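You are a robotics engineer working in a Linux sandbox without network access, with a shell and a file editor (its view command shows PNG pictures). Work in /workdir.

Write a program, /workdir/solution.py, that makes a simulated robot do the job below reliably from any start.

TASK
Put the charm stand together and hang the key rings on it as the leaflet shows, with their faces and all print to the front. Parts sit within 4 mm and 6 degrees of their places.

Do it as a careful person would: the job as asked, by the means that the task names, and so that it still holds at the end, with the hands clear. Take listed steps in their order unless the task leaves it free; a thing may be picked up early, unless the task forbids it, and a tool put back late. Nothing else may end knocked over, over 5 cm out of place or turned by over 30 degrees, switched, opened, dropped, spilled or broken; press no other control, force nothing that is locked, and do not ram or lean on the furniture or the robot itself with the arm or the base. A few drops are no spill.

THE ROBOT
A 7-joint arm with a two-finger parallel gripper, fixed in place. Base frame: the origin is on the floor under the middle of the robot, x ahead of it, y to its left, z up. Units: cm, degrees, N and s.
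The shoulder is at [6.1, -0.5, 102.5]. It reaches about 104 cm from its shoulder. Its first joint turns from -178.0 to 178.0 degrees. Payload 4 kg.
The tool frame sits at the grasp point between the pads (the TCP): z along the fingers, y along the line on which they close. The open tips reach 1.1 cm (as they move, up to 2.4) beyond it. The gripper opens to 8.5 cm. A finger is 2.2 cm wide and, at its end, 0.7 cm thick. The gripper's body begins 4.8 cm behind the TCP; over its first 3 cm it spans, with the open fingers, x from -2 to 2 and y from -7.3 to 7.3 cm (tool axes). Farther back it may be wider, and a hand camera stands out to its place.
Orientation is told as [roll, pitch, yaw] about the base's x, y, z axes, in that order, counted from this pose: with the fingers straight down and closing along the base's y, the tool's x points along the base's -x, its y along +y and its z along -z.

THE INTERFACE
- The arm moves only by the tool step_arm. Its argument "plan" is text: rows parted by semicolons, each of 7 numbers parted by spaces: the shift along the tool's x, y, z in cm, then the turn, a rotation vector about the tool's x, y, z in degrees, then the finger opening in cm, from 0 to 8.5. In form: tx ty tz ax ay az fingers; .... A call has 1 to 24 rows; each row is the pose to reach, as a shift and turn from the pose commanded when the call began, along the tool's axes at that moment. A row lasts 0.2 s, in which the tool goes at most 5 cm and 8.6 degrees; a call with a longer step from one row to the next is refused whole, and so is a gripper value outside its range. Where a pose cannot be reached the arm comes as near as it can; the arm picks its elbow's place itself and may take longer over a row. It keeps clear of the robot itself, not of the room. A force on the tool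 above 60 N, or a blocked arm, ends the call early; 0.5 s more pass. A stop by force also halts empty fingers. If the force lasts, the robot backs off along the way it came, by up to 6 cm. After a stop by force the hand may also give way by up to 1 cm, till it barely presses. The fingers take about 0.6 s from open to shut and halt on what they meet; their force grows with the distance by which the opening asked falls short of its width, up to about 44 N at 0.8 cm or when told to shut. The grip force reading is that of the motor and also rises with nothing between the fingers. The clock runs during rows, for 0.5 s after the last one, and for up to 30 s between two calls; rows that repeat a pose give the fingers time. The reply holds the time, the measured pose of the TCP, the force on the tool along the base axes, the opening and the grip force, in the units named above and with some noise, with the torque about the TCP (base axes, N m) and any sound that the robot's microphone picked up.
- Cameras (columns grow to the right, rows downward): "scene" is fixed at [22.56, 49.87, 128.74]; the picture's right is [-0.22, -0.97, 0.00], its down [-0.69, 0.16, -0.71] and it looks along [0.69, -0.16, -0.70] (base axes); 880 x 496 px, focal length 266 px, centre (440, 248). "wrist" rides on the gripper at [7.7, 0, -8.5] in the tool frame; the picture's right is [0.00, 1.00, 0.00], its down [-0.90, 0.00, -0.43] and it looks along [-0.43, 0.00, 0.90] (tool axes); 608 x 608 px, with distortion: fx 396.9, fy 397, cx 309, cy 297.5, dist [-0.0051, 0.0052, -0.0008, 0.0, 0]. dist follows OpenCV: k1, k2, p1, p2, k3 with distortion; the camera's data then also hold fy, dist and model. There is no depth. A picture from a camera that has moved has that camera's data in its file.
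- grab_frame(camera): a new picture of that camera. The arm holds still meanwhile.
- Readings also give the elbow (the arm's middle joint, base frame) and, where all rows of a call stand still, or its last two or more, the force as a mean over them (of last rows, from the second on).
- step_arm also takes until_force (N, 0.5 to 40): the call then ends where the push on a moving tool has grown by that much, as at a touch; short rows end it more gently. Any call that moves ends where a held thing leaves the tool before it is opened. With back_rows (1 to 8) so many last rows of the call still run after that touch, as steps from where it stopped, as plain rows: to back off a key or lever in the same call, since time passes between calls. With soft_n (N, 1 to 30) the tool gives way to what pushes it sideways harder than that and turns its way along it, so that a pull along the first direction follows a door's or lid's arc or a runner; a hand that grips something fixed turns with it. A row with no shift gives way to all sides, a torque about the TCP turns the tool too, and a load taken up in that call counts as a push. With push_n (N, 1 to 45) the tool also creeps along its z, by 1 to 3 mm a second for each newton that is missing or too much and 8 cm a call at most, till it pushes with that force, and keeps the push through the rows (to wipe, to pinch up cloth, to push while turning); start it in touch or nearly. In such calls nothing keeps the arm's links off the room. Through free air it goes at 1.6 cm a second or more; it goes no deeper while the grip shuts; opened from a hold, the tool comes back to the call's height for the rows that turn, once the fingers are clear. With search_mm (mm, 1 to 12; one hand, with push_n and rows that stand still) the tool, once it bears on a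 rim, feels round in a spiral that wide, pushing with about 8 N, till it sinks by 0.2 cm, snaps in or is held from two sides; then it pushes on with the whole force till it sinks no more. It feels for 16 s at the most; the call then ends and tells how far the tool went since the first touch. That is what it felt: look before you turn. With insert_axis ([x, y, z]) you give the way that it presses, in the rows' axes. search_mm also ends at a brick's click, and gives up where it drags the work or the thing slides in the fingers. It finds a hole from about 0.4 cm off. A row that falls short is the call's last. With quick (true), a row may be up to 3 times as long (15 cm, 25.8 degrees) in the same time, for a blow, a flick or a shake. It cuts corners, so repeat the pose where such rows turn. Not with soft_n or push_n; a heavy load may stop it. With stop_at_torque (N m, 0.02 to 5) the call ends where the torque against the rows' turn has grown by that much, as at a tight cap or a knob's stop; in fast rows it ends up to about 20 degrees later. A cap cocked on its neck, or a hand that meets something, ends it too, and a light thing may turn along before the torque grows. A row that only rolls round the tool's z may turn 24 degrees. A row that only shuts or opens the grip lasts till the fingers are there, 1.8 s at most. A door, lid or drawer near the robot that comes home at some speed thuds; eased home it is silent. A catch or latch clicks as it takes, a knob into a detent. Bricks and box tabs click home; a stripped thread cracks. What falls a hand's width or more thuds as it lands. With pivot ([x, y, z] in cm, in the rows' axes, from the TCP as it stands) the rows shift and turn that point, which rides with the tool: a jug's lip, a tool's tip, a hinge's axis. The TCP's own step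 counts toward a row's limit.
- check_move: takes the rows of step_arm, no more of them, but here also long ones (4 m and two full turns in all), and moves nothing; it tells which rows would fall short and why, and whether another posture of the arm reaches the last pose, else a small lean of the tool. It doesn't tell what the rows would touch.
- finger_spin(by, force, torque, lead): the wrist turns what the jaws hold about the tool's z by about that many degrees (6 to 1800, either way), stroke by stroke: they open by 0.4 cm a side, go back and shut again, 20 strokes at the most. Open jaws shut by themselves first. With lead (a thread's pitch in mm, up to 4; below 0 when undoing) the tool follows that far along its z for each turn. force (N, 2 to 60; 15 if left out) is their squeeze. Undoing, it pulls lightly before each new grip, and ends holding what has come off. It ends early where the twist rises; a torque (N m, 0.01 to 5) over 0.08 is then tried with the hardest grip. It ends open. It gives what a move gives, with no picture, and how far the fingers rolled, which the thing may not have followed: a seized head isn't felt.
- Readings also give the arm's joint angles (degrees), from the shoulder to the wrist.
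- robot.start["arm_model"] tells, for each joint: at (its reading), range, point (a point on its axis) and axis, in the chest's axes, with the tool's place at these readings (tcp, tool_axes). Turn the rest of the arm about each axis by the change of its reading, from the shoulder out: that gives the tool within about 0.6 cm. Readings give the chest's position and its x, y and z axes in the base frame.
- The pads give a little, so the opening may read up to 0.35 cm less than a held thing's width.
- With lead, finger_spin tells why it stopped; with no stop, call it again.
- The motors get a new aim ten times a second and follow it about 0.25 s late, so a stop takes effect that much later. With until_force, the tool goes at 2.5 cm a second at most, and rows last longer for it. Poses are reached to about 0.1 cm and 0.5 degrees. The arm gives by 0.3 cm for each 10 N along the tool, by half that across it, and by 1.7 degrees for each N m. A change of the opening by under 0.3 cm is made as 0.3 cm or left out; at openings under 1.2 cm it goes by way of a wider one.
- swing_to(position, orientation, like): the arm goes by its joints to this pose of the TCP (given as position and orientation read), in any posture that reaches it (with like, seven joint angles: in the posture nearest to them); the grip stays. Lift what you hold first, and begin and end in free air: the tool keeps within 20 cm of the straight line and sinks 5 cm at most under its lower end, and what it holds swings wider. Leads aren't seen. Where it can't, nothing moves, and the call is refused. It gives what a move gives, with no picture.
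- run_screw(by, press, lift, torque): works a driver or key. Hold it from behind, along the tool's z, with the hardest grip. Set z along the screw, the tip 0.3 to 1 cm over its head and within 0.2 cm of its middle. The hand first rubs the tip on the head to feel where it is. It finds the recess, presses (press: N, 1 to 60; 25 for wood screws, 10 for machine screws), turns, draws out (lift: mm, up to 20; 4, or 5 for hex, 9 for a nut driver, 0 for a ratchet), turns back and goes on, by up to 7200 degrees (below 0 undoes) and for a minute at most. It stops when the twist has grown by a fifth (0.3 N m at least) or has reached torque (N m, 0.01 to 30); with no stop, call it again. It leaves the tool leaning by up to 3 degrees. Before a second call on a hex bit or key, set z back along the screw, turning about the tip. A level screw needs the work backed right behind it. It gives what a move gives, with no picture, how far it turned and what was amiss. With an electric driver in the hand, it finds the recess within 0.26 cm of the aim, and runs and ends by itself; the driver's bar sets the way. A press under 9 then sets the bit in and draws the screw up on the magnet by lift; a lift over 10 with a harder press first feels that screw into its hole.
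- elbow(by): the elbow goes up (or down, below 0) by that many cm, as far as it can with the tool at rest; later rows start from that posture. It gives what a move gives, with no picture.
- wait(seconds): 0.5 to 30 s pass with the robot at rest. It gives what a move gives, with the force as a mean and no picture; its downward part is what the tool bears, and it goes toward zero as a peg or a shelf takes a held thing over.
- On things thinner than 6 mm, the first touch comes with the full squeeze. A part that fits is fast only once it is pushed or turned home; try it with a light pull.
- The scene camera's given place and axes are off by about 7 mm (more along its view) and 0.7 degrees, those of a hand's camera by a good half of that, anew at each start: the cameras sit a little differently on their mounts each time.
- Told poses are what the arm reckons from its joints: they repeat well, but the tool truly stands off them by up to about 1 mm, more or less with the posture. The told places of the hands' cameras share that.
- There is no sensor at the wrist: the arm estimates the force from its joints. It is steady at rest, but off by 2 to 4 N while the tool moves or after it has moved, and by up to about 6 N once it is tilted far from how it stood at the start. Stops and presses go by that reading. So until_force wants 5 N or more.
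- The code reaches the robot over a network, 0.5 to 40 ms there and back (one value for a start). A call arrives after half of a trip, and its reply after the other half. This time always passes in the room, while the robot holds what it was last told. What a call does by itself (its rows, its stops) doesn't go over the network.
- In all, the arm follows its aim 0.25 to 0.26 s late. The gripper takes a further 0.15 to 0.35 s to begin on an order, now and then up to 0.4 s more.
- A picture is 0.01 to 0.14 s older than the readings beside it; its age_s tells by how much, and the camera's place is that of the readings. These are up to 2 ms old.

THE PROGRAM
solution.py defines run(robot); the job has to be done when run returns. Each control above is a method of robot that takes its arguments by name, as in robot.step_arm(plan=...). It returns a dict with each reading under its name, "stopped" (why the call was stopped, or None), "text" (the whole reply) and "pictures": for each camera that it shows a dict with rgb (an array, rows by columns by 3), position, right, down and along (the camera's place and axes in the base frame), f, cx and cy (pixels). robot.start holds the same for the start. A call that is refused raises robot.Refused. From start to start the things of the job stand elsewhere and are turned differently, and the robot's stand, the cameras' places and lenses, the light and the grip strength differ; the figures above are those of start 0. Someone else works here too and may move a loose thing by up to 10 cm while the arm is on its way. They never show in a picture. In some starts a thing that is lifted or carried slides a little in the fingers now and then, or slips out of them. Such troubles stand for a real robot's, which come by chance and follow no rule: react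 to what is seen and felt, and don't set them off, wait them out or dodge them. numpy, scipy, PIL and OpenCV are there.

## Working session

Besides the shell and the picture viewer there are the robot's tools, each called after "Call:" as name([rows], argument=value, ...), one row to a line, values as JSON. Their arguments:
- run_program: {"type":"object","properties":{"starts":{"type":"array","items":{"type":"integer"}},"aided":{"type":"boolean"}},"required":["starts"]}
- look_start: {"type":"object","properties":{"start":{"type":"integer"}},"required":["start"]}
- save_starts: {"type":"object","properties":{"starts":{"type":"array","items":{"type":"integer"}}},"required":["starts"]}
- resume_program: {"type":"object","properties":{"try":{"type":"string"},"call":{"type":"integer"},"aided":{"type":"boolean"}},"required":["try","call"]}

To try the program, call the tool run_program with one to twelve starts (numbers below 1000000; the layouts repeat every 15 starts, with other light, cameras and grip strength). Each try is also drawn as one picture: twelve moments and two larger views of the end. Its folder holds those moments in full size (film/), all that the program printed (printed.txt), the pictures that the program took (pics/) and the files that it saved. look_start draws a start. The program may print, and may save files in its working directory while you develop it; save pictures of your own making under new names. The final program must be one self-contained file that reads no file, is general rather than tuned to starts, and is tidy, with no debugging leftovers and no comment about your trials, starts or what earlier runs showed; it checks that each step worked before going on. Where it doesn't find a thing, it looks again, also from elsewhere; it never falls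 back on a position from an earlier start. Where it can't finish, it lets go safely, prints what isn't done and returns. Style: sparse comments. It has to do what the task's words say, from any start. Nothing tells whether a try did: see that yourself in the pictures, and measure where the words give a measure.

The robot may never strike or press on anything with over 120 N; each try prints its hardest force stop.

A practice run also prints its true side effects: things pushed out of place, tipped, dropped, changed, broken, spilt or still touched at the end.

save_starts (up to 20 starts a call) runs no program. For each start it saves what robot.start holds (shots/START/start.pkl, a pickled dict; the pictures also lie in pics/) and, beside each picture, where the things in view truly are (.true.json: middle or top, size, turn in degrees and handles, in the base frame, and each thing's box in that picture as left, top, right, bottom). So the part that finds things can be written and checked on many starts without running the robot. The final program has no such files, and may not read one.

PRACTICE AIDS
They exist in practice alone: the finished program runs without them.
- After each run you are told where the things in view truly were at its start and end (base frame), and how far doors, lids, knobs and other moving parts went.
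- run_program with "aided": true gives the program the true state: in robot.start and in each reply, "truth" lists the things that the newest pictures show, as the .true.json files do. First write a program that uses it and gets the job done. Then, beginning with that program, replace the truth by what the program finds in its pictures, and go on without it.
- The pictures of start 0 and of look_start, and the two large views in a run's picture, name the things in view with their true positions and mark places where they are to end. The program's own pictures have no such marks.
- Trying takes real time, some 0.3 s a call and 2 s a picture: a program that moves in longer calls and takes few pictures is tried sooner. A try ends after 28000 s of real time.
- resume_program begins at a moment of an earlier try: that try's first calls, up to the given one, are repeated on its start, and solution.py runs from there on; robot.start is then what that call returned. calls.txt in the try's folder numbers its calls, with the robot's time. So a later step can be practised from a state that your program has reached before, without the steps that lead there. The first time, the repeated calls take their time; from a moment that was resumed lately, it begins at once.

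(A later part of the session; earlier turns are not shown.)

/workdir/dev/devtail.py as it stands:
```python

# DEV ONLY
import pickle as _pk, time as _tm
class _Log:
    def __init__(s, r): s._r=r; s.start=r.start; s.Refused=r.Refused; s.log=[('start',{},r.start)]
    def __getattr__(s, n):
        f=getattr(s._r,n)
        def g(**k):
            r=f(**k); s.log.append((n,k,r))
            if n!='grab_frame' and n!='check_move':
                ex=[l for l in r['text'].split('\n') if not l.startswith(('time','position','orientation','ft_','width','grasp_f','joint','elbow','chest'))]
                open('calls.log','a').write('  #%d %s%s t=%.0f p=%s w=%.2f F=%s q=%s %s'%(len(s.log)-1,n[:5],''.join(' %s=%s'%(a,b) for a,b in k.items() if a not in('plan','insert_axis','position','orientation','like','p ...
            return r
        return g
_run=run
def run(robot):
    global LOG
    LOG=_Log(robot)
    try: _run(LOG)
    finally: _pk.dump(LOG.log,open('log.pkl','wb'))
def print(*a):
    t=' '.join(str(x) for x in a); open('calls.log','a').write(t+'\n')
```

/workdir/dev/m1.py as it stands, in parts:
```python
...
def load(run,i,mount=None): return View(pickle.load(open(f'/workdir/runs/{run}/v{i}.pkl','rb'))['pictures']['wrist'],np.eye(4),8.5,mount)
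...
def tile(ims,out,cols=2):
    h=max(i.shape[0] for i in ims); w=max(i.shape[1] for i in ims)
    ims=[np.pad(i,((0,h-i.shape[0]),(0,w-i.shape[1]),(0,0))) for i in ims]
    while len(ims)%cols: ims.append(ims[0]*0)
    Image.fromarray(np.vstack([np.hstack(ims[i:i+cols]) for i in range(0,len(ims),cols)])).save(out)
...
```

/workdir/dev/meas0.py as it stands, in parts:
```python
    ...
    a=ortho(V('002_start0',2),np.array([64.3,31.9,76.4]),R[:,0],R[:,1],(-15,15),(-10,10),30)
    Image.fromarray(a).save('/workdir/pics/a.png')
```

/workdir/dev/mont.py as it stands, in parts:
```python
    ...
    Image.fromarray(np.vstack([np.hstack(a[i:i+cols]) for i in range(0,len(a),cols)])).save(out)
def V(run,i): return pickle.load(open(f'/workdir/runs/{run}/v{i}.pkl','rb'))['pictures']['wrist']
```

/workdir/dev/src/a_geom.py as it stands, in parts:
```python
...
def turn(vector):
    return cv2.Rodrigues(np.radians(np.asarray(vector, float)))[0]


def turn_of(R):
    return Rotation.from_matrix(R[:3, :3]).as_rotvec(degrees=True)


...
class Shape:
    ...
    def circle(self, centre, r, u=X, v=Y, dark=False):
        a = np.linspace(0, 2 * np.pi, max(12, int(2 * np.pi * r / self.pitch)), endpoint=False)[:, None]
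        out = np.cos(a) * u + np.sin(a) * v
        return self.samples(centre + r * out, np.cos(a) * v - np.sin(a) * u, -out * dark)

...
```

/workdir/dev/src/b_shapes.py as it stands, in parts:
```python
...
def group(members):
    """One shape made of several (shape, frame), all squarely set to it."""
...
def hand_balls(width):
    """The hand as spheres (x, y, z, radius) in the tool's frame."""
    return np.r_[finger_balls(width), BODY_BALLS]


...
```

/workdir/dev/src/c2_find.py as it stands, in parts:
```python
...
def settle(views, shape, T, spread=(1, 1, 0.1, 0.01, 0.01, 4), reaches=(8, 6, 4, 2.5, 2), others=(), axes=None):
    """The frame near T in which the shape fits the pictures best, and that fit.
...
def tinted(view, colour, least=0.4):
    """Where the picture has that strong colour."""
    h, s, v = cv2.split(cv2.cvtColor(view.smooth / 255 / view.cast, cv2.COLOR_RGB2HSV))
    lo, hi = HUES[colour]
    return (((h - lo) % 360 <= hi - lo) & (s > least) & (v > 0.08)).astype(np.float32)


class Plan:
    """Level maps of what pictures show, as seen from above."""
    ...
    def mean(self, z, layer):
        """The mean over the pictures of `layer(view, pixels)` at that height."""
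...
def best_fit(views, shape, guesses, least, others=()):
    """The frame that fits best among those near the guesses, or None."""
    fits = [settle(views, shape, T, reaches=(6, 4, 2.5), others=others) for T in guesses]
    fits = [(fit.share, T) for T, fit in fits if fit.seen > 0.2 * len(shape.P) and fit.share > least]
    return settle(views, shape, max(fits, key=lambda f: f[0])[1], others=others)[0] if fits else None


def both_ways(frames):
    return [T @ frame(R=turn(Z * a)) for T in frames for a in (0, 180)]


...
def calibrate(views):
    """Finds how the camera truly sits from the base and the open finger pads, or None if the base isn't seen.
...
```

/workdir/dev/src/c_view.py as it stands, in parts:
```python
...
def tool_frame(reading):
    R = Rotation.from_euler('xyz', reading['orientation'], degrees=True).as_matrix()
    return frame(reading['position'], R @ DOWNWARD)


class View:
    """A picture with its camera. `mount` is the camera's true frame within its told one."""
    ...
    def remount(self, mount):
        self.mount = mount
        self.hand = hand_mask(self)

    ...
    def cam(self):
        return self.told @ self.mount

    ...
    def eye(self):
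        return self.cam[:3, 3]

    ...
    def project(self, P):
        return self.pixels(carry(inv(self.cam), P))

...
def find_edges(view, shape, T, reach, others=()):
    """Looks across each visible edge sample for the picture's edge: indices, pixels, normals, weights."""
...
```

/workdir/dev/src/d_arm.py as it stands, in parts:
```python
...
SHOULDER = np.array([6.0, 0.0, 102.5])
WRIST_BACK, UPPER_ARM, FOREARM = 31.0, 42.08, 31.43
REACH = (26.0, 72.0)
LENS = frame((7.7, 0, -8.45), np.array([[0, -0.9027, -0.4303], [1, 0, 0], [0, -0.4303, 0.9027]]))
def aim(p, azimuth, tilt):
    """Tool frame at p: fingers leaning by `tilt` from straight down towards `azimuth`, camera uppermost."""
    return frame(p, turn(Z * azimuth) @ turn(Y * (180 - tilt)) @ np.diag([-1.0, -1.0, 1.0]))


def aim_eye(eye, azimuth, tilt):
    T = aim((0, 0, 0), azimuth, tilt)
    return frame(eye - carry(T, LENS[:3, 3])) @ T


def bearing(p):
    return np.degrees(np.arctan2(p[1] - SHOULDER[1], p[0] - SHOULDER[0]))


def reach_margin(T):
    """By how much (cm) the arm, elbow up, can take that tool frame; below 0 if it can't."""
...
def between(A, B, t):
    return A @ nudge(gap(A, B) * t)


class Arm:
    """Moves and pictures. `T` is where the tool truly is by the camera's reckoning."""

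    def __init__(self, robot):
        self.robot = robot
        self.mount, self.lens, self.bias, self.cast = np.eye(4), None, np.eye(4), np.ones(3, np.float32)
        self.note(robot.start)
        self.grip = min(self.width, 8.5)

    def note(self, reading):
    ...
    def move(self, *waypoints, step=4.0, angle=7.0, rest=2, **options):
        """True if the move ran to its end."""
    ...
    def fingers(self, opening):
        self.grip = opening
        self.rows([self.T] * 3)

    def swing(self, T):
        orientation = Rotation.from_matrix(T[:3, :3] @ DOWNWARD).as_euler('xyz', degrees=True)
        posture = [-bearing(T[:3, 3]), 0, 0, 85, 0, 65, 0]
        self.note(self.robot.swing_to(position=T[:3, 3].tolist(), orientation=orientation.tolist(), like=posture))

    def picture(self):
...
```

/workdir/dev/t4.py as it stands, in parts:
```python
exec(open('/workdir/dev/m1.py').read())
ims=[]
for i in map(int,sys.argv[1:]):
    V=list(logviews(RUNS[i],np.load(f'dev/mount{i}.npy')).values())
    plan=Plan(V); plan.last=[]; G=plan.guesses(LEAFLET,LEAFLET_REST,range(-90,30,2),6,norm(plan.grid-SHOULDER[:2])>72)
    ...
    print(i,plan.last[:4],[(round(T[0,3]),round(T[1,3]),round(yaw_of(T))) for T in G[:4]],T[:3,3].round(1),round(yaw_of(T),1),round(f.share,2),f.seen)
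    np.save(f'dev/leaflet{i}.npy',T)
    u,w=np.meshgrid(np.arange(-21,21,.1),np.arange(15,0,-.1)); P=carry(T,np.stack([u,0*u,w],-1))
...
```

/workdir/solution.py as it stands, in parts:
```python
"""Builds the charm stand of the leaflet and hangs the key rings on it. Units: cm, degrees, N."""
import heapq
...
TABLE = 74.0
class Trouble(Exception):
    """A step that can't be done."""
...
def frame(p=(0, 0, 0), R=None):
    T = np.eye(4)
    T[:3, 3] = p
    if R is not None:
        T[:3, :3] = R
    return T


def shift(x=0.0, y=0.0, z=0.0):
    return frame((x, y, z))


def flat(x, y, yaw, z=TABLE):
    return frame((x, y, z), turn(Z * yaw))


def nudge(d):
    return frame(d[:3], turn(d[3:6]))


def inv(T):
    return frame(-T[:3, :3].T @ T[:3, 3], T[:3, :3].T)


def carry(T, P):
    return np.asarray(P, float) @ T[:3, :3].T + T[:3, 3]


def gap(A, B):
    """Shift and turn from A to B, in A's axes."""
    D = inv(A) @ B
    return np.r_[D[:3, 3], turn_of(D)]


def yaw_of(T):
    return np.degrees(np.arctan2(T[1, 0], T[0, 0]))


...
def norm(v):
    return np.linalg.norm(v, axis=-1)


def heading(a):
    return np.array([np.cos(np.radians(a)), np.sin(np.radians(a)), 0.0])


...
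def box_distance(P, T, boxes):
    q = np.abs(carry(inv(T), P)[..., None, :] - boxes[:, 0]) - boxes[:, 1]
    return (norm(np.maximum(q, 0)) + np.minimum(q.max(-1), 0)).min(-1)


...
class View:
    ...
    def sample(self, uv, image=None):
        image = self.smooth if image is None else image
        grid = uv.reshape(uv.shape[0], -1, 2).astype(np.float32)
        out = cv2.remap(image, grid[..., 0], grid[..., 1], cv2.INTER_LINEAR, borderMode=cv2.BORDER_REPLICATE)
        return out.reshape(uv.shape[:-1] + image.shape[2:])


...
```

```bash
cd /workdir; sed -i 's/posture = \[-bearing/posture = [bearing/' dev/src/d_arm.py
cat > dev/src/e_world.py <<'E'


# ---------------------------------------------------------------- the table and what is on it

class Thing:
    """A shape whose frame is kept relative to what carries it."""

    def __init__(self, name, shape, local=None, parent=None, colour=None):
        self.name, self.shape, self.local, self.parent, self.colour = name, shape, local, parent, colour

    @property
    def T(self):
        return self.local if self.parent is None else self.parent.T @ self.local

    @property
    def root(self):
        return self if self.parent is None else self.parent.root

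    def put(self, T, parent=None):
        self.parent, self.local = parent, T if parent is None else inv(parent.T) @ T


class World:
    def __init__(self):
        self.things = []

    def add(self, *args, **options):
        self.things.append(Thing(*args, **options))
        return self.things[-1]

    def family(self, root):
        return [t for t in self.things if t.root is root]

    def whole(self, root):
        """The shape of a thing with all that it carries."""
        return group([(t.shape, inv(root.T) @ t.T) for t in self.family(root)])

    def solids(self, without=()):
        return [(t.T, t.shape.boxes) for t in self.things if t not in without and t.root.local is not None]


def clearance(solids, balls, poses):
    """Least distance of the spheres, given in the tool's frame, from the solids and the table."""
    P = np.concatenate([carry(T, balls[:, :3]) for T in poses])
    r = np.tile(balls[:, 3], len(poses))
    least = (P[:, 2] - r).min() - TABLE
    for T, boxes in solids:
        lo, hi = (boxes[:, 0] - boxes[:, 1]).min(0), (boxes[:, 0] + boxes[:, 1]).max(0)
        near = box_distance(P, T, np.array([[(lo + hi) / 2, (hi - lo) / 2]])) - r < min(least, 4.0)
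        if near.any():
            least = min(least, (box_distance(P[near], T, boxes) - r[near]).min())
    return min(least, 4.0)


def path_poses(waypoints, step=1.0):
    poses = [waypoints[0]]
    for A, B in zip(waypoints, waypoints[1:]):
        d = gap(A, B)
        count = int(np.ceil((norm(d[:3]) + 0.25 * norm(d[3:])) / step + 1e-6))
        poses += [A @ nudge(d * (i + 1) / count) for i in range(count)]
    return poses


def raised(T, z):
    """T lifted to that height, and drawn in if the arm's reach asks for it."""
    T = shift(z=max(0, z - T[2, 3])) @ T
    for _ in range(30):
        wrist = T[:3, 3] - WRIST_BACK * T[:3, 2] - SHOULDER
        if norm(wrist) < REACH[1]:
            break
        T = frame(-heading(bearing(wrist + SHOULDER))) @ T
    return T


def route(solids, balls, start, goal, margin=2.0):
    """Waypoints from start to goal that keep clear and within reach."""
    margin = min(margin, 0.9 * clearance(solids, balls, [start, goal]))
    options = [[goal]]
    for z in np.arange(min(start[2, 3], goal[2, 3]) + 4, 128, 4):
        A, B = raised(start, z), raised(goal, z)
        middle = between(A, B, 0.5)
        outward = heading(bearing(middle[:3, 3]))
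        options += [[A, B, goal]] + [[A, frame(outward * d) @ middle, B, goal] for d in (-7, 7, -14)]
    best = -np.inf, None
    for waypoints in options:
        poses = path_poses([start, *waypoints], 1.5)
        if min(map(reach_margin, poses)) > min(0, reach_margin(start), reach_margin(goal)) - 0.5:
            room = clearance(solids, balls, poses)
            if room >= margin:
                return waypoints
            best = max(best, (room, waypoints), key=lambda b: b[0])
    if best[0] < min(0.3, margin):
        raise Trouble('there is no clear way for the arm')
    return best[1]
E
cat > dev/src/f_job.py <<'E'


# ---------------------------------------------------------------- the job

LOOKOUTS = [(55, 42, 124, 35), (30, 36, 122, 25), (30, 60, 126, 42), (8, 62, 126, 42), (0, 45, 122, 32)]


def lookout(azimuth, radius, height, tilt):
    return aim_eye(SHOULDER * (1, 1, 0) + heading(azimuth) * radius + Z * height, azimuth, tilt)


class Job:
    def __init__(self, robot):
        self.arm, self.world = Arm(robot), World()
        add = self.world.add
        self.base = add('base', BASE)
        self.panel_block, self.board_block = add('panel holder', PANEL_BLOCK), add('rail holder', BOARD_BLOCK)
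        self.tag_block, self.rack = add('tag holder', TAG_BLOCK), add('key ring holder', RACK)
        self.panels = [add('side panel', PANEL, T, self.panel_block) for T in PANEL_SEATS]
        self.boards = [add(name, shape, T, self.board_block) for name, shape, T in
                       zip(('lower rail', 'upper rail', 'header'), (RAIL, RAIL, HEADER), BOARD_SEATS)]
        self.tag = add('price tag', TAG, TAG_SEAT, self.tag_block)
        self.dishes = [add(colour + ' dish', DISH, colour=colour) for colour in ('pink', 'green')]
        self.charms = [add('key ring', CHARM, shift(x, y, 0.4), self.rack) for x, y in RACK_SLOTS]
        self.leaflet = add('leaflet', LEAFLET)
        self.load = None

    def find(self, root, plan):
        shape, rest, yaws, where = self.world.whole(root), flat(0, 0, 0), range(0, 360, 3), 1.0
        if root is self.leaflet:
            rest, yaws, where = LEAFLET_REST, range(-120, 0, 2), norm(plan.grid - SHOULDER[:2]) > 72
        elif root.shape is DISH:
            tint = plan.mean(TABLE + DISH_TOP, lambda v, uv: v.sample(uv, tinted(v, root.colour, 0.3)))
            yaws, where = [0], cv2.blur(tint, (13, 13)) > 0.4
        guesses = plan.guesses(shape, rest, yaws, 6, where)
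        if root in (self.rack, self.tag_block):
            guesses = [T for T in both_ways(guesses) if T[:3, 1] @ (T[:3, 3] - SHOULDER) > 0]
        if root is self.leaflet:
            guesses = [T @ shift(x) for T in guesses for x in (-3, 0, 3)]
        return best_fit(plan.views, shape, guesses, 0.5)

    def survey(self):
        arm = self.arm
        arm.move(raised(arm.T, 116))
        arm.swing(lookout(bearing(arm.T[:3, 3]), 45, 128, 30))
        views = []
        for spot in LOOKOUTS:
            arm.move(lookout(*spot), rest=4)
            views.append(arm.picture())
        arm.mount, arm.lens = calibrate(views)
        plan = Plan(views)
        for thing in self.world.things:
            if thing.parent is None:
                thing.local = self.find(thing, plan)
                print(thing.name, None if thing.local is None else (thing.T[:3, 3].round(2), round(yaw_of(thing.T), 1)))
        arm.picture()

    def balls(self):
        balls = hand_balls(self.arm.width)
        if self.load is not None:
            P = carry(self.load.local, self.load.shape.P[::3])
            balls = np.r_[balls, np.c_[P, 0 * P[:, 0]]]
        return balls

    def travel(self, goal, margin=2.0):
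        waypoints = route(self.world.solids([self.load]), self.balls(), self.arm.T, goal, margin)
        if not self.arm.move(*waypoints, rest=3):
            raise Trouble('the arm was stopped on its way')

    def look(self, root, spread=(0.7, 0.7, 0.15, 0.1, 0.1, 2)):
        view = self.arm.picture()
        T, fit = settle([view], self.world.whole(root), root.T, spread, others=self.world.solids(self.world.family(root)))
        print('look', root.name, gap(root.T, T).round(2), round(fit.share, 2), fit.seen)
        root.local = T
        return view
E
cat > dev/build.py <<'E'
import sys,glob,base64
args=sys.argv[1:]
src=''.join(open(f).read() for f in sorted(glob.glob('/workdir/dev/src/*.py'),key=lambda f:f.split('/')[-1].replace('c2_','cz')))
if args and args[0]!='final':
    if args[0]!='-': src+='\n'+open(args[0]).read()
    src+='\nSTATE=%r\n'%(base64.b64encode(open(args[1],'rb').read()) if len(args)>1 else None)
    src+=open('/workdir/dev/devtail.py').read()
open('/workdir/solution.py','w').write(src)
compile(src,'s','exec')
E
cat >> dev/devtail.py <<'E'
np.set_printoptions(suppress=True,linewidth=200)
import base64 as _b64
def save(job,name):
    th=job.world.things; ix=lambda t: None if t is None else (th.index(t) if t in th else 'arm')
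    a=job.arm
    st=dict(things=[(t.name,t.local,ix(t.parent),t.colour) for t in th],arm=(a.mount,a.lens,a.bias,a.cast,a.grip),load=ix(job.load),extra=getattr(job,'extra',None))
    _pk.dump(st,open(name+'.pkl','wb')); print('SAVED',name,'at call',len(LOG.log)-1)
def restore(job,st=None):
    st=st or _pk.loads(_b64.b64decode(STATE)); th=job.world.things; a=job.arm
    while len(th)<len(st['things']): job.world.add('pot',POT)
    ob=lambda i: None if i is None else (a if i=='arm' else th[i])
    for t,(n,l,p,c) in zip(th,st['things']): t.name,t.local,t.parent,t.colour=n,l,ob(p),c
    a.mount,a.lens,a.bias,a.cast,a.grip=st['arm']; job.load=ob(st['load']); job.extra=st['extra']
E
cat > dev/x1.py <<'E'
def run(robot):
    j=Job(robot); a=j.arm
    j.survey(); save(j,'survey')
    a.fingers(8.5)
    def peek(T,p,az,tilt,d):
        U=T@aim((0,0,0),az,tilt+25.5); U=frame(carry(T,p)-d*(U@LENS)[:3,2]-carry(frame(R=U[:3,:3]),LENS[:3,3]),U[:3,:3])
        print('peek',p,az,tilt,d,round(reach_margin(U),1),round(clearance(j.world.solids(),j.balls(),[U]),1))
        if reach_margin(U)<0 or clearance(j.world.solids(),j.balls(),[U])<0.7: return
        j.travel(U); a.picture()
    peek(j.rack.T,(9,-3,3),90,45,17); peek(j.rack.T,(6,3,3),90,40,18); peek(j.rack.T,(6,0,3),90,5,20)
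    peek(j.tag_block.T,(0,0,2),90,40,16);peek(j.tag_block.T,(0,0,2),90,5,19)
    for d in j.dishes: peek(d.T,(0,0,1),0,45,17); peek(d.T,(0,0,1),0,5,19)
    peek(j.panel_block.T,(0,0,18),90,45,20);peek(j.panel_block.T,(0,0,18),55,45,20);peek(j.panel_block.T,(0,0,8),90,45,26);peek(j.panel_block.T,(0,0,8),60,45,26)
    peek(j.board_block.T,(5,-6,2),0,30,17);peek(j.board_block.T,(5,-6,2),30,40,17);peek(j.board_block.T,(0,-3,2),0,0,22)
    peek(j.base.T,(10,3,2),90,10,19);peek(j.base.T,(4,-5,2),90,30,18)
E
python3 dev/build.py dev/x1.py
```

```text
(no output)
```

Call:
run_program(starts=[0], aided=true)

```text
start 0: the program crashed; ended at 26 s after 12 calls; force stops 0; side effects: none; picture: runs/008_start0/film.png
truly, at the start (base frame, cm): slotted stand base middle [64.3, 31.9, 75.2], turned -32.0 degrees; stepped side panel middle [84.2, 20.0, 85.4], turned -74.0 degrees; stepped side panel middle [86.2, 12.7, 85.4], turned -74.0 degrees; peg rail middle [43.1, 41.3, 76.1], turned 41.0 degrees; peg rail middle [39.1, 45.9, 76.1], turned 41.0 degrees; header sign middle [34.3, 51.4, 78.4], turned 41.0 degrees; price tag middle [69.1, 5.0, 76.5], turned -45.0 degrees; pink clay dish middle [73.6, -7.9, 75.1], turned -110.0 degrees; green clay dish middle [67.1, -2.8, 75.1], turned 66.0 degrees; orange cat key ring middle [44.4, 19.3, 77.3], turned -44.0 degrees; green cat key ring middle [57.7, 6.3, 77.3], turned -44.0 degrees; orange cat key ring middle [48.9, 14.9, 77.3], turned -44.0 degrees; green cat key ring middle [53.3, 10.6, 77.3], turned -44.0 degrees; blue bear key ring middle [53.1, 19.2, 77.3], turned -44.0 degrees; yellow bear key ring middle [57.5, 14.9, 77.3], turned -44.0 degrees; blue bear key ring middle [61.9, 10.5,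 77.3], turned -44.0 degrees
truly, at the end (base frame, cm): slotted stand base middle [64.3, 31.9, 75.2], turned -32.0 degrees; stepped side panel middle [84.2, 20.0, 85.4], turned -74.0 degrees; stepped side panel middle [86.2, 12.7, 85.4], turned -74.0 degrees; peg rail middle [43.1, 41.3, 76.1], turned 41.0 degrees; peg rail middle [39.1, 45.9, 76.1], turned 41.0 degrees; header sign middle [34.3, 51.4, 78.4], turned 41.0 degrees; price tag middle [69.1, 5.0, 76.5], turned -45.0 degrees; pink clay dish middle [73.6, -7.9, 75.1], turned -110.0 degrees; green clay dish middle [67.1, -2.8, 75.1], turned 66.0 degrees; orange cat key ring middle [44.4, 19.3, 77.3], turned -44.0 degrees; green cat key ring middle [57.7, 6.3, 77.3], turned -44.0 degrees; orange cat key ring middle [48.9, 14.9, 77.3], turned -44.0 degrees; green cat key ring middle [53.3, 10.6, 77.3], turned -44.0 degrees; blue bear key ring middle [53.1, 19.2, 77.3], turned -44.0 degrees; yellow bear key ring middle [57.5, 14.9, 77.3], turned -44.0 degrees; blue bear key ring middle [61.9, 10.5, 77.3], turned -44.0 degrees
Traceback (most recent call last):
  File "solution.py", line 927, in run
    try: _run(LOG)
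         ~~~~^^^^^
  File "solution.py", line 894, in run
    j.survey(); save(j,'survey')
    ~~~~~~~~^^
  File "solution.py", line 869, in survey
    thing.local = self.find(thing, plan)
                  ~~~~~~~~~^^^^^^^^^^^^^
  File "solution.py", line 844, in find
    shape, rest, yaws, where = self.world.whole(root), flat(0, 0, 0), range(0, 360, 3), 1.0
                               ~~~~~~~~~~~~~~~~^^^^^^
  File "solution.py", line 757, in whole
    return group([(t.shape, inv(root.T) @ t.T) for t in self.family(root)])
                            ~~~^^^^^^^^
  File "solution.py", line 49, in inv
    return frame(-T[:3, :3].T @ T[:3, 3], T[:3, :3].T)
                  ~^^^^^^^^
TypeError: 'NoneType' object is not subscriptable
```

```bash
cd /workdir; python3 - <<'E'
s=open('dev/src/e_world.py').read()
s=s.replace('''    def put(self''','''    @property
    def seat(self):
        """Its frame within its root's."""
        return np.eye(4) if self.parent is None else self.parent.seat @ self.local

    def put(self''')
s=s.replace("(t.shape, inv(root.T) @ t.T) for t","(t.shape, t.seat) for t")
open('dev/src/e_world.py','w').write(s)
E
python3 dev/build.py dev/x1.py; cat > dev/m1.py <<'E'
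import sys,pickle,glob,json,time
sys.path.insert(0,'/workdir/dev')
for _f in sorted(glob.glob('/workdir/dev/src/*.py'),key=lambda f:f.split('/')[-1].replace('c2_','cz')): exec(compile(open(_f).read(),_f,'exec'))
np.set_printoptions(suppress=True,linewidth=200)
from PIL import Image
def load(run,i,mount=None): return View(pickle.load(open(f'/workdir/runs/{run}/v{i}.pkl','rb'))['pictures']['wrist'],np.eye(4),8.5,mount)
def edge_offsets(items,shape,reach=2.5):
    rows={}
    for v,T,others in items:
        i,found,n,w=find_edges(v,shape,T,reach,others)
        if not len(i): continue
        f=lambda d:((v.project(carry(T,shape.P[i]+d))-found)*n).sum(1)
        r=f(0); J=np.stack([(f(e*1e-3)-r)*1e3 for e in np.eye(3)],1)
        for k,e in enumerate(shape.edge[i]): rows.setdefault(e,[]).append((*J[k],r[k],w[k]))
    for e in sorted(rows):
        a=np.array(rows[e]); J,r,w0=a[:,:3],a[:,3],a[:,4]; d=np.zeros(3)
        if w0.sum()<3: continue
        for s in (2,1,.7,.5,.5):
            w=w0/(1+((r+J@d)/s)**2)**2; H=J.T@(J*w[:,None])+np.eye(3)*30; d=-np.linalg.solve(H,J.T@(w*r))
        P=shape.P[shape.edge==e]; sd=np.sqrt(np.diag(np.linalg.inv(H)))
        print(e,'mid',P.mean(0).round(2),'dir',shape.T[shape.edge==e][0].round(1),'->',(P.mean(0)+d).round(3),'sd',sd.round(2),int(w.sum()))
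def draw(v,items,scale=2,crop=None,found=False):
    im=cv2.resize(v.rgb,None,fx=scale,fy=scale,interpolation=cv2.INTER_CUBIC)
    for shape,T,*o in items:
        i,fo,n,w=find_edges(v,shape,T,2.5,o[0] if o else ())
        uv=v.project(carry(T,shape.P[i]))
        for p,q,ww in zip(uv,fo,w):
            p=(p+.5)*scale-.5
            cv2.circle(im,(int(round(p[0])),int(round(p[1]))),1 if scale>1.4 else 0,(0,255,0) if ww>0 else (255,0,255),-1)
    if crop is not None:
        uv=np.concatenate([v.project(carry(T,s.P)) for s,T,*o in items]); lo=np.clip(uv.min(0)-crop,0,607)*scale; hi=np.clip(uv.max(0)+crop,0,608)*scale
        im=im[int(lo[1]):int(hi[1]),int(lo[0]):int(hi[0])]
    return im
def tile(ims,out='/workdir/pics/a.png',cols=2):
    h=max(i.shape[0] for i in ims); w=max(i.shape[1] for i in ims)
    ims=[np.pad(i,((0,h-i.shape[0]),(0,w-i.shape[1]),(0,0))) for i in ims]
    while len(ims)%cols: ims.append(ims[0]*0)
    Image.fromarray(np.vstack([np.hstack(ims[i:i+cols]) for i in range(0,len(ims),cols)])).save(out)
def small(v,n,label=None):
    im=cv2.resize(getattr(v,'rgb',v),(n,n),interpolation=cv2.INTER_AREA)
    if label is not None: cv2.putText(im,str(label),(3,15),0,.5,(255,255,0))
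    return im
def getlog(run): return pickle.load(open(glob.glob(f'/workdir/runs/{run}*/log.pkl')[0],'rb'))
def logviews(run,mount=None,lens=None):
    L=getlog(run); out={}; last=L[0][2]
    for i,(n,k,r) in enumerate(L):
        if n=='grab_frame' and k['camera']=='wrist':
            v=View(r['pictures']['wrist'],tool_frame(last),last['width'],mount); v.truth=r.get('truth'); out[i]=v
            if lens is not None: v.tool=v.cam@inv(lens); v.remount(mount)
        elif 'position' in r: last=r
    return out
class Dummy:
    def __init__(s,run): s.start=getlog(run)[0][2]
def getjob(run,name):
    j=Job(Dummy(run)); d={}; src=open('/workdir/dev/devtail.py').read(); exec(src[src.index('def restore'):],globals())
    restore(j,pickle.load(open(glob.glob(f'/workdir/runs/{run}*/{name}.pkl')[0],'rb')))
    return j,logviews(run,j.arm.mount,j.arm.lens)
RUNS={0:'005_start0',1:'005_start1/.',14:'007_start14',**{i:f'006_start{i}' for i in range(2,14)}}
RUNS[1]='005_start1'
def truth(i):
    T={}
    for c in ['scene','wrist']:
        for t in json.load(open(f'/workdir/shots/{i}/pics/000_{c}.true.json'))['things']: T[(t['name'],tuple(t['centre']))]=t
    return list(T.values())
E
cat > dev/t1.py <<'E'
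exec(open('/workdir/dev/m1.py').read())
for i in map(int,sys.argv[1:]):
    t0=time.time()
    V=list(logviews(RUNS[i],np.load(f'dev/mount{i}.npy')).values()); tr=truth(i)
    g=lambda n,k=0:[t for t in tr if n in t['name']][k]
    F=lambda t:flat(*t['centre'][:2],t['yaw'])
    j=Job(Dummy(RUNS[i]))
    ref={j.base:F(g('base')),j.rack:F(g('orange'))@shift(9.3,3),j.panel_block:F(g('panel'))@shift(3.8),j.board_block:F(g('header'))@shift(y=-6),j.tag_block:F(g('tag')),j.dishes[0]:F(g('pink')),j.dishes[1]:F(g('green clay')),j.leaflet:np.load(f'dev/leaflet{i}.npy')}
    plan=Plan(V); s=f'{i}'
    for t,R in ref.items():
        T=j.find(t,plan); t.local=T
        if T is None: s+=f' {t.name}:NONE'
        else: d=gap(R,T); s+=f' {t.name[:5]}:{norm(d[:2]):.2f}'+(f'/{d[5]:.1f}' if t.shape is not DISH else '')
    print(s,round(time.time()-t0),flush=True)
    pickle.dump([t.local for t in j.world.things],open(f'dev/world{i}.pkl','wb'))
E
export OMP_NUM_THREADS=1 OPENBLAS_NUM_THREADS=1; python3 dev/t1.py 0 1 2 3 4 5 6 > /tmp/a.txt 2>&1 & python3 dev/t1.py 7 8 9 10 11 12 13 14 > /tmp/b.txt 2>&1; wait; cat /tmp/a.txt /tmp/b.txt
```

```text
0 base:0.22/0.3 key r:0.08/-0.2 panel:0.27/-0.1 rail :0.16/0.3 tag h:0.13/0.7 pink :0.26 green:0.21 leafl:0.13/0.1 13
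1 base:0.08/-0.4 key r:0.13/-0.5 panel:0.11/0.2 rail :0.06/0.5 tag h:0.24/-0.1 pink :0.07 green:0.04 leafl:0.22/0.1 11
2 base:0.09/0.0 key r:0.10/0.3 panel:0.12/-0.5 rail :0.10/-0.3 tag h:0.29/0.6 pink :0.09 green:0.06 leafl:0.20/0.1 11
3 base:0.09/-0.2 key r:0.05/-0.4 panel:0.04/-0.5 rail :0.07/0.3 tag h:0.26/-0.3 pink :0.05 green:0.09 leafl:0.06/-0.0 11
4 base:0.09/-0.1 key r:0.12/0.2 panel:0.06/-0.4 rail :0.10/0.3 tag h:0.23/-0.1 pink :0.04 green:0.08 leafl:0.18/0.1 11
5 base:0.20/-0.2 key r:0.18/0.2 panel:0.12/-0.0 rail :0.14/-0.2 tag h:0.19/-0.2 pink :0.20 green:0.09 leafl:0.16/0.1 11
6 base:0.10/-0.4 key r:0.08/-0.1 panel:0.04/-0.5 rail :0.10/-0.5 tag h:0.14/-0.2 pink :0.12 green:0.12 leafl:0.08/0.0 12
7 base:0.12/0.2 key r:0.15/-0.2 panel:0.20/-0.9 rail :0.08/-0.4 tag h:0.25/0.3 pink :0.11 green:0.11 leafl:1.20/0.1 12
8 base:0.11/-0.1 key r:0.14/-0.3 panel:0.05/-0.4 rail :0.11/0.3 tag h:0.22/-0.1 pink :0.10 green:0.09 leafl:0.15/0.1 11
9 base:0.12/-0.1 key r:0.10/-0.2 panel:0.01/-0.3 rail :0.07/-0.5 tag h:0.29/0.2 pink :0.48 green:0.07 leafl:0.11/0.1 11
10 base:0.15/-0.0 key r:0.07/0.2 panel:0.07/-0.1 rail :0.15/-0.2 tag h:0.10/0.1 pink :0.08 green:0.08 leafl:0.14/0.0 11
11 base:0.12/-0.2 key r:0.07/0.0 panel:0.06/-0.5 rail :0.09/0.3 tag h:0.20/-0.3 pink :0.02 green:0.04 leafl:0.85/0.0 12
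12 base:0.05/0.0 key r:0.14/-0.0 panel:0.13/-0.5 rail :0.07/-0.1 tag h:0.15/0.2 pink :0.02 green:0.09 leafl:0.21/0.1 11
13 base:0.11/0.4 key r:0.14/-0.2 panel:0.11/-0.8 rail :0.08/-0.1 tag h:0.24/0.2 pink :0.03 green:0.09 leafl:0.08/0.1 12
14 base:0.05/0.5 key r:0.12/-0.1 panel:0.03/0.1 rail :0.08/-0.5 tag h:0.21/0.3 pink :0.02 green:0.08 leafl:0.10/0.0 12
```

Call:
run_program(starts=[0], aided=true)

```text
start 0: the program ran to its end; ended at 82 s after 40 calls; force stops 0; side effects: none; picture: runs/009_start0/film.png
truly, at the start (base frame, cm): slotted stand base middle [64.3, 31.9, 75.2], turned -32.0 degrees; stepped side panel middle [84.2, 20.0, 85.4], turned -74.0 degrees; stepped side panel middle [86.2, 12.7, 85.4], turned -74.0 degrees; peg rail middle [43.1, 41.3, 76.1], turned 41.0 degrees; peg rail middle [39.1, 45.9, 76.1], turned 41.0 degrees; header sign middle [34.3, 51.4, 78.4], turned 41.0 degrees; price tag middle [69.1, 5.0, 76.5], turned -45.0 degrees; pink clay dish middle [73.6, -7.9, 75.1], turned -110.0 degrees; green clay dish middle [67.1, -2.8, 75.1], turned 66.0 degrees; orange cat key ring middle [44.4, 19.3, 77.3], turned -44.0 degrees; green cat key ring middle [57.7, 6.3, 77.3], turned -44.0 degrees; orange cat key ring middle [48.9, 14.9, 77.3], turned -44.0 degrees; green cat key ring middle [53.3, 10.6, 77.3], turned -44.0 degrees; blue bear key ring middle [53.1, 19.2, 77.3], turned -44.0 degrees; yellow bear key ring middle [57.5, 14.9, 77.3], turned -44.0 degrees; blue bear key ring middle [61.9, 10.5, 77.3], turned -44.0 degrees
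truly, at the end (base frame, cm): slotted stand base middle [64.3, 31.9, 75.2], turned -32.0 degrees; stepped side panel middle [84.2, 20.0, 85.4], turned -74.0 degrees; stepped side panel middle [86.2, 12.7, 85.4], turned -74.0 degrees; peg rail middle [43.1, 41.3, 76.1], turned 41.0 degrees; peg rail middle [39.1, 45.9, 76.1], turned 41.0 degrees; header sign middle [34.3, 51.4, 78.4], turned 41.0 degrees; pink clay dish middle [73.6, -7.9, 75.1], turned -110.0 degrees; orange cat key ring middle [44.4, 19.3, 77.3], turned -44.0 degrees; green cat key ring middle [57.7, 6.3, 77.3], turned -44.0 degrees; orange cat key ring middle [48.9, 14.9, 77.3], turned -44.0 degrees; green cat key ring middle [53.3, 10.6, 77.3], turned -44.0 degrees; blue bear key ring middle [53.1, 19.2, 77.3], turned -44.0 degrees; yellow bear key ring middle [48.6, 23.5, 77.3], turned -44.0 degrees; key ring holder middle [53.2, 14.9, 74.7], turned -44.0 degrees; panel holder middle [85.2, 16.3, 75.2], turned -74.0 degrees; rail holder middle [38.3, 46.9, 74.8], turned -49.0 degrees
```

```bash
cd /workdir; cat runs/009*/calls.log | cut -c1-170 | tail -55; python3 - <<'E'
exec(open('/workdir/dev/m1.py').read())
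j,V=getjob('009','survey')
tile([small(v,240,i) for i,v in list(V.items())[6:]],cols=5)
E
```

```text
  #1 step_ t=2 p=[52.53, -13.98, 116.0] w=8.53 F=[2.5, 0.4, 1.5] q=[4, 27, 43, 54, -19, 103, -149] mean force: [2.36, 0.58, 1.92]
  #2 swing t=10 p=[46.76, -12.28, 116.85] w=8.53 F=[0.3, -0.4, 2.0] q=[-12, -6, 4, 97, 0, 58, 0] 
  #3 step_ t=14 p=[29.08, 33.13, 112.52] w=8.53 F=[1.0, -0.4, 1.2] q=[15, -12, -30, 111, -15, 46, 16] mean force: [1.05, -0.02, 1.11]
  #5 step_ t=17 p=[34.22, 16.34, 111.11] w=8.53 F=[1.9, 0.3, 3.2] q=[2, -17, -18, 112, -10, 59, 12] mean force: [1.96, 0.13, 3.29]
  #7 step_ t=20 p=[57.94, 29.98, 114.54] w=8.53 F=[1.6, -1.8, 2.3] q=[9, 13, -25, 89, 11, 37, -9] mean force: [1.72, -1.65, 2.56]
  #9 step_ t=23 p=[67.33, 8.63, 114.57] w=8.53 F=[-0.8, 0.6, 2.5] q=[-4, 15, -16, 85, 8, 38, -5] mean force: [-0.69, 0.5, 2.55]
  #11 step_ t=26 p=[48.94, -0.01, 110.78] w=8.53 F=[1.7, 0.1, 1.2] q=[-12, -5, -11, 108, -1, 44, 1] mean force: [1.49, 0.11, 1.26]
base (array([64.22, 31.99, 73.96]), np.float64(-31.7))
panel holder (array([85.15, 16.48, 73.93]), np.float64(-74.3))
rail holder (array([38.13, 46.9 , 73.96]), np.float64(41.2))
tag holder (array([69.1 ,  5.02, 73.85]), np.float64(-44.4))
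key ring holder (array([53.12, 14.99, 73.95]), np.float64(-44.3))
pink dish (array([73.49, -7.71, 74.08]), np.float64(-0.0))
green dish (array([66.99, -2.67, 74.04]), np.float64(-0.0))
leaflet (array([90.02, 34.12, 74.58]), np.float64(-27.9))
SAVED survey at call 13
  #14 step_ t=43 p=[48.94, -0.01, 110.78] w=8.53 F=[1.6, 0.1, 1.2] q=[-12, -5, -11, 108, -1, 44, 1] mean force: [1.69, 0.11, 1.23]
peek (9, -3, 3) 90 45 17 9.2 1.9
  #15 step_ t=49 p=[53.06, 1.85, 78.85] w=8.53 F=[0.0, -1.9, 2.9] q=[-1, 77, 45, 125, -113, 117, 175] mean force: [0.26, -1.99, 2.89]
peek (6, 3, 3) 90 40 18 6.8 -0.1
peek (6, 0, 3) 90 5 20 13.0 4.0
  #17 step_ t=52 p=[54.27, 7.82, 85.77] w=8.53 F=[-0.4, -1.7, 1.4] q=[37, 44, 65, 120, -87, 65, 123] mean force: [-0.31, -1.53, 1.47]
peek (0, 0, 2) 90 40 16 16.5 0.1
peek (0, 0, 2) 90 5 19 21.3 4.0
  #19 step_ t=54 p=[66.35, 2.12, 83.56] w=8.53 F=[1.3, -0.9, 1.8] q=[23, 56, 60, 95, -86, 71, 112] mean force: [1.24, -0.81, 1.67]
peek (0, 0, 1) 0 45 17 9.9 -0.5
peek (0, 0, 1) 0 5 19 22.9 4.0
  #21 step_ t=57 p=[69.51, -7.75, 82.83] w=8.53 F=[0.5, -0.2, 2.8] q=[28, 60, 67, 99, -94, 53, 75] mean force: [0.52, -0.21, 2.79]
peek (0, 0, 1) 0 45 17 3.5 -0.0
peek (0, 0, 1) 0 5 19 15.9 4.0
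  #23 step_ t=59 p=[63.0, -2.67, 82.82] w=8.53 F=[2.0, 0.1, 1.6] q=[38, 55, 68, 113, -98, 50, 82] mean force: [1.76, 0.03, 1.6]
peek (0, 0, 18) 90 45 20 17.2 4.0
  #25 step_ t=62 p=[76.81, 14.14, 95.96] w=8.53 F=[0.6, -1.8, 2.9] q=[49, 63, 69, 111, -150, 61, 110] mean force: [0.86, -1.52, 3.06]
peek (0, 0, 18) 55 45 20 19.7 4.0
  #27 step_ t=64 p=[76.88, 19.36, 96.05] w=8.53 F=[0.7, -0.3, 1.6] q=[69, 68, 69, 92, -151, -3, 82] mean force: [0.51, -0.42, 1.63]
peek (0, 0, 8) 90 45 26 12.9 4.0
  #29 step_ t=67 p=[72.65, 12.98, 90.28] w=8.53 F=[1.6, -0.8, 2.8] q=[51, 74, 72, 119, -159, 73, 109] mean force: [1.34, -0.61, 2.77]
peek (0, 0, 8) 60 45 26 18.9 4.0
  #31 step_ t=70 p=[72.56, 19.62, 90.2] w=8.53 F=[0.9, 0.8, 3.2] q=[75, 78, 74, 104, -158, 11, 80] mean force: [0.78, 0.84, 3.13]
peek (5, -6, 2) 0 30 17 4.2 0.9
  #33 step_ t=73 p=[41.41, 41.67, 79.53] w=8.53 F=[2.7, 0.1, 1.8] q=[105, 87, 75, 136, -155, 69, 90] mean force: [2.45, 0.17, 1.97]
peek (5, -6, 2) 30 40 17 7.4 -0.1
peek (0, -3, 2) 0 0 22 15.9 4.0
  #35 step_ t=76 p=[37.61, 42.53, 87.1] w=8.53 F=[0.4, -0.6, 0.9] q=[104, 55, 82, 113, -81, 54, 52] mean force: [0.25, -0.64, 1.11]
peek (10, 3, 2) 90 10 19 14.4 2.0
  #37 step_ t=80 p=[71.86, 25.19, 83.38] w=8.53 F=[0.2, -2.3, 1.2] q=[40, 66, 65, 79, -98, 74, 98] mean force: [0.28, -2.21, 1.16]
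peek (4, -5, 2) 90 30 18 16.5 1.2
  #39 step_ t=82 p=[61.64, 20.12, 80.42] w=8.53 F=[0.9, -1.7, 2.1] q=[34, 68, 57, 112, -120, 92, 140] mean force: [0.71, -1.66, 2.29]
```

View /workdir/pics/a.png

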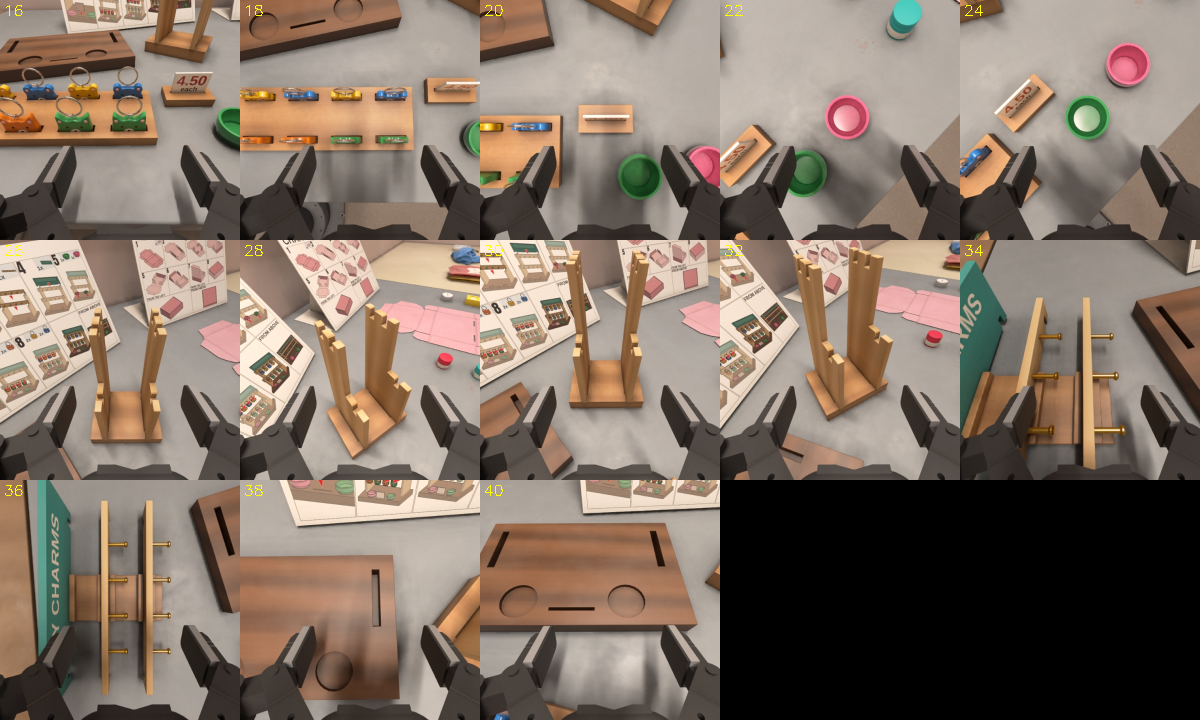

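```bash
cd /workdir; cat > dev/t5.py <<'E'
exec(open('/workdir/dev/m1.py').read())
L=getlog('009'); M=L[0][2]['arm_model']
for k,v in M.items():
    if k=='joints':
        for x in v: print(x)
    else: print(k,v)
print([ (i,r['elbow']) for i,(n,k,r) in enumerate(L) if 'elbow' in r])
E
python3 dev/t5.py
```

```text
at [8.75, 29.36, 41.83, 81.8, -19.77, 76.26, -145.89]
range [[-175.0, 175.0], [-126.0, 126.0], [-175.0, 175.0], [2.0, 145.0], [-175.0, 175.0], [-117.0, 117.0], [-175.0, 175.0]]
point [[6.0, 0.0, -12.84], [6.08, -0.53, 0.0], [16.37, 0.41, 18.34], [26.86, 2.5, 36.46], [43.93, -8.31, 31.31], [52.46, -14.06, 28.8], [52.49, -14.03, 12.05]]
axis [[0.0, 0.0, 1.0], [-0.1521, 0.9884, 0.0], [-0.4845, -0.0746, -0.8716], [0.4612, 0.8249, -0.327], [-0.8048, 0.544, 0.2372], [0.5604, 0.8282, 0.0017], [-0.0012, -0.0012, 1.0]]
slides [False, False, False, False, False, False, False]
tcp [52.51, -14.01, -2.15]
tool_axes [[-1.0, -0.0005, -0.0012], [-0.0005, 1.0, 0.0012], [0.0012, 0.0012, -1.0]]
[(0, [26.91, 2.5, 138.89]), (1, [25.79, 0.9, 139.6]), (2, [1.69, 0.4, 144.3]), (3, [-3.1, -3.11, 143.5]), (5, [-6.39, -1.11, 142.69]), (7, [15.29, 1.0, 143.5]), (9, [16.69, -1.4, 143.09]), (11, [1.91, 0.39, 144.41]), (14, [1.91, 0.39, 144.41]), (15, [47.2, -1.6, 111.0]), (17, [30.39, 17.59, 131.91]), (19, [38.9, 13.09, 125.2]), (21, [38.91, 16.48, 123.02]), (23, [34.2, 20.89, 125.7]), (25, [31.29, 28.0, 121.0]), (27, [20.91, 36.3, 117.6]), (29, [32.21, 31.1, 113.3]), (31, [17.4, 39.69, 110.58]), (33, [-3.9, 40.91, 104.01]), (35, [-1.91, 34.2, 125.7]), (37, [36.17, 24.32, 118.71]), (39, [38.98, 21.31, 117.59])]
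```

```bash
cd /workdir; cat > dev/t5.py <<'E'
exec(open('/workdir/dev/m1.py').read())
L=getlog('009'); M=L[0][2]['arm_model']
at=np.array(M['at']); pt=np.array(M['point'])+[0,0,102.45]; ax=np.array(M['axis']); T0=frame(np.array(M['tcp'])+[0,0,102.45],np.array(M['tool_axes']).T)
def fk(q):
    G=np.eye(4); P=[];A=[]
    for i in range(7):
        P.append(carry(G,pt[i])); A.append(G[:3,:3]@ax[i]); R=turn(ax[i]*(q[i]-at[i])); G=G@frame(pt[i]-R@pt[i],R)
    T=G@T0; P=np.array(P);A=np.array(A)
    return T,np.r_[np.cross(A,T[:3,3]-P).T/100,A.T],P
last=None
for i,(n,k,r) in enumerate(L):
    if n=='step_arm':
        q=np.array(last['joint angles'],float); S=fk(q)[0]
        for row in k['plan'].split(';'):
            G=S@nudge(np.array(row.split(),float))
            for it in range(4):
                T,J,P=fk(q); e=np.r_[(G[:3,3]-T[:3,3])/100,np.radians(turn_of(G[:3,:3]@T[:3,:3].T))]
                q=q+np.degrees(J.T@np.linalg.solve(J@J.T+1e-4*np.eye(6),e))
        print(i,q.round(0),np.array(r['joint angles']).round(0))
    if 'joint angles' in r: last=r
E
python3 dev/t5.py
```

```text
1 [   4.   28.   43.   55.  -19.  104. -150.] [   5.   28.   43.   55.  -19.  104. -150.]
3 [ 17. -12. -28. 111. -14.  46.  15.] [ 15. -13. -30. 111. -16.  46.  16.]
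5 [  4. -17. -17. 113. -10.  59.  12.] [  2. -17. -18. 112. -10.  59.  12.]
7 [  8.  13. -27.  89.  13.  37. -10.] [ 10.  13. -25.  89.  12.  37.  -9.]
9 [ -5.  15. -17.  86.   9.  38.  -7.] [ -4.  15. -16.  86.   8.  38.  -6.]
11 [-14.  -5. -12. 109.  -3.  44.   3.] [-13.  -5. -11. 109.  -2.  44.   2.]
14 [-13.  -5. -11. 109.  -2.  44.   2.] [-13.  -5. -11. 109.  -2.  44.   2.]
15 [ -29.   65.    9.  125. -103.   81.  189.] [  -1.   78.   46.  126. -113.  118.  175.]
17 [ 41.  52.  75. 120. -89.  75. 122.] [ 38.  45.  66. 120. -87.  65. 123.]
19 [ 23.  56.  60.  95. -87.  71. 113.] [ 23.  57.  60.  95. -87.  71. 113.]
21 [ 28.  60.  67. 100. -94.  53.  76.] [ 28.  60.  67. 100. -94.  53.  76.]
23 [ 38.  56.  69. 114. -98.  50.  82.] [ 38.  56.  69. 114. -98.  50.  82.]
25 [  49.   62.   69.  111. -151.   62.  112.] [  49.   63.   70.  111. -151.   62.  110.]
27 [  69.   69.   70.   92. -167.   -4.   97.] [  69.   68.   70.   92. -152.   -3.   82.]
29 [  54.   83.   82.  120. -160.   78.   97.] [  51.   74.   72.  120. -160.   74.  109.]
31 [  75.   76.   72.  104. -175.   10.   99.] [  75.   78.   75.  104. -159.   11.   81.]
33 [ 104.   82.   72.  136. -157.   67.   96.] [ 105.   87.   76.  136. -156.   69.   90.]
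35 [105.  54.  81. 114. -81.  52.  53.] [105.  56.  83. 114. -81.  54.  53.]
37 [ 40.  67.  65.  79. -98.  74.  99.] [ 40.  66.  65.  80. -98.  74.  99.]
39 [  33.   67.   54.  112. -120.   90.  142.] [  34.   68.   57.  113. -121.   92.  140.]
```

```bash
cd /workdir
cat >> dev/m1.py <<'E'
def ortho(v,T,U,W,ur,wr,s=40,O=(0,0,0)):
    u=np.arange(ur[0],ur[1],1/s); w=np.arange(wr[1],wr[0],-1/s)
    uv=v.project(carry(T,np.array(O)+u[None,:,None]*U+w[:,None,None]*W)).astype(np.float32)
    im=cv2.remap(v.rgb,uv[...,0],uv[...,1],cv2.INTER_CUBIC).copy()
    for a in np.arange(np.ceil(ur[0]),ur[1],1):
        for b in np.arange(np.ceil(wr[0]),wr[1],1):
            cv2.circle(im,(int(round((a-ur[0])*s)),int(round((wr[1]-b)*s))),1,(0,255,255),-1)
        cv2.putText(im,'%g'%a,(int((a-ur[0])*s)-5,im.shape[0]-3),0,.35,(0,255,0))
    for b in np.arange(np.ceil(wr[0]),wr[1],1): cv2.putText(im,'%g'%b,(0,int((wr[1]-b)*s)+4),0,.35,(0,255,0))
    return im
E
python3 - <<'E'
exec(open('/workdir/dev/m1.py').read())
j,V=getjob('009','survey')
R,f=settle([V[16],V[18]],RACK,j.rack.T,spread=(1,1,1,.1,.1,2)); print(gap(j.rack.T,R).round(2),f.share)
ims=[ortho(V[16],R@shift(x,y-.4,.4),X,Z,(-2.6,2.6),(0,6.4),55) for x,y in [(9.3,-3),(-3.1,-3),(9.3,3),(3.1,3)]]
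ims+=[ortho(V[18],R@shift(x,y,1.6),X,Y,(-2.6,2.6),(-1.5,1.5),55) for x,y in [(9.3,-3),(3.1,-3),(9.3,3),(3.1,3)]]
Image.fromarray(np.vstack([np.hstack(ims[:4]),np.hstack(ims[4:])])).save('pics/a.png')
E
```

```text
[ 0.15  0.02 -0.09 -0.03 -0.01 -0.07] 0.7532777115613826
```

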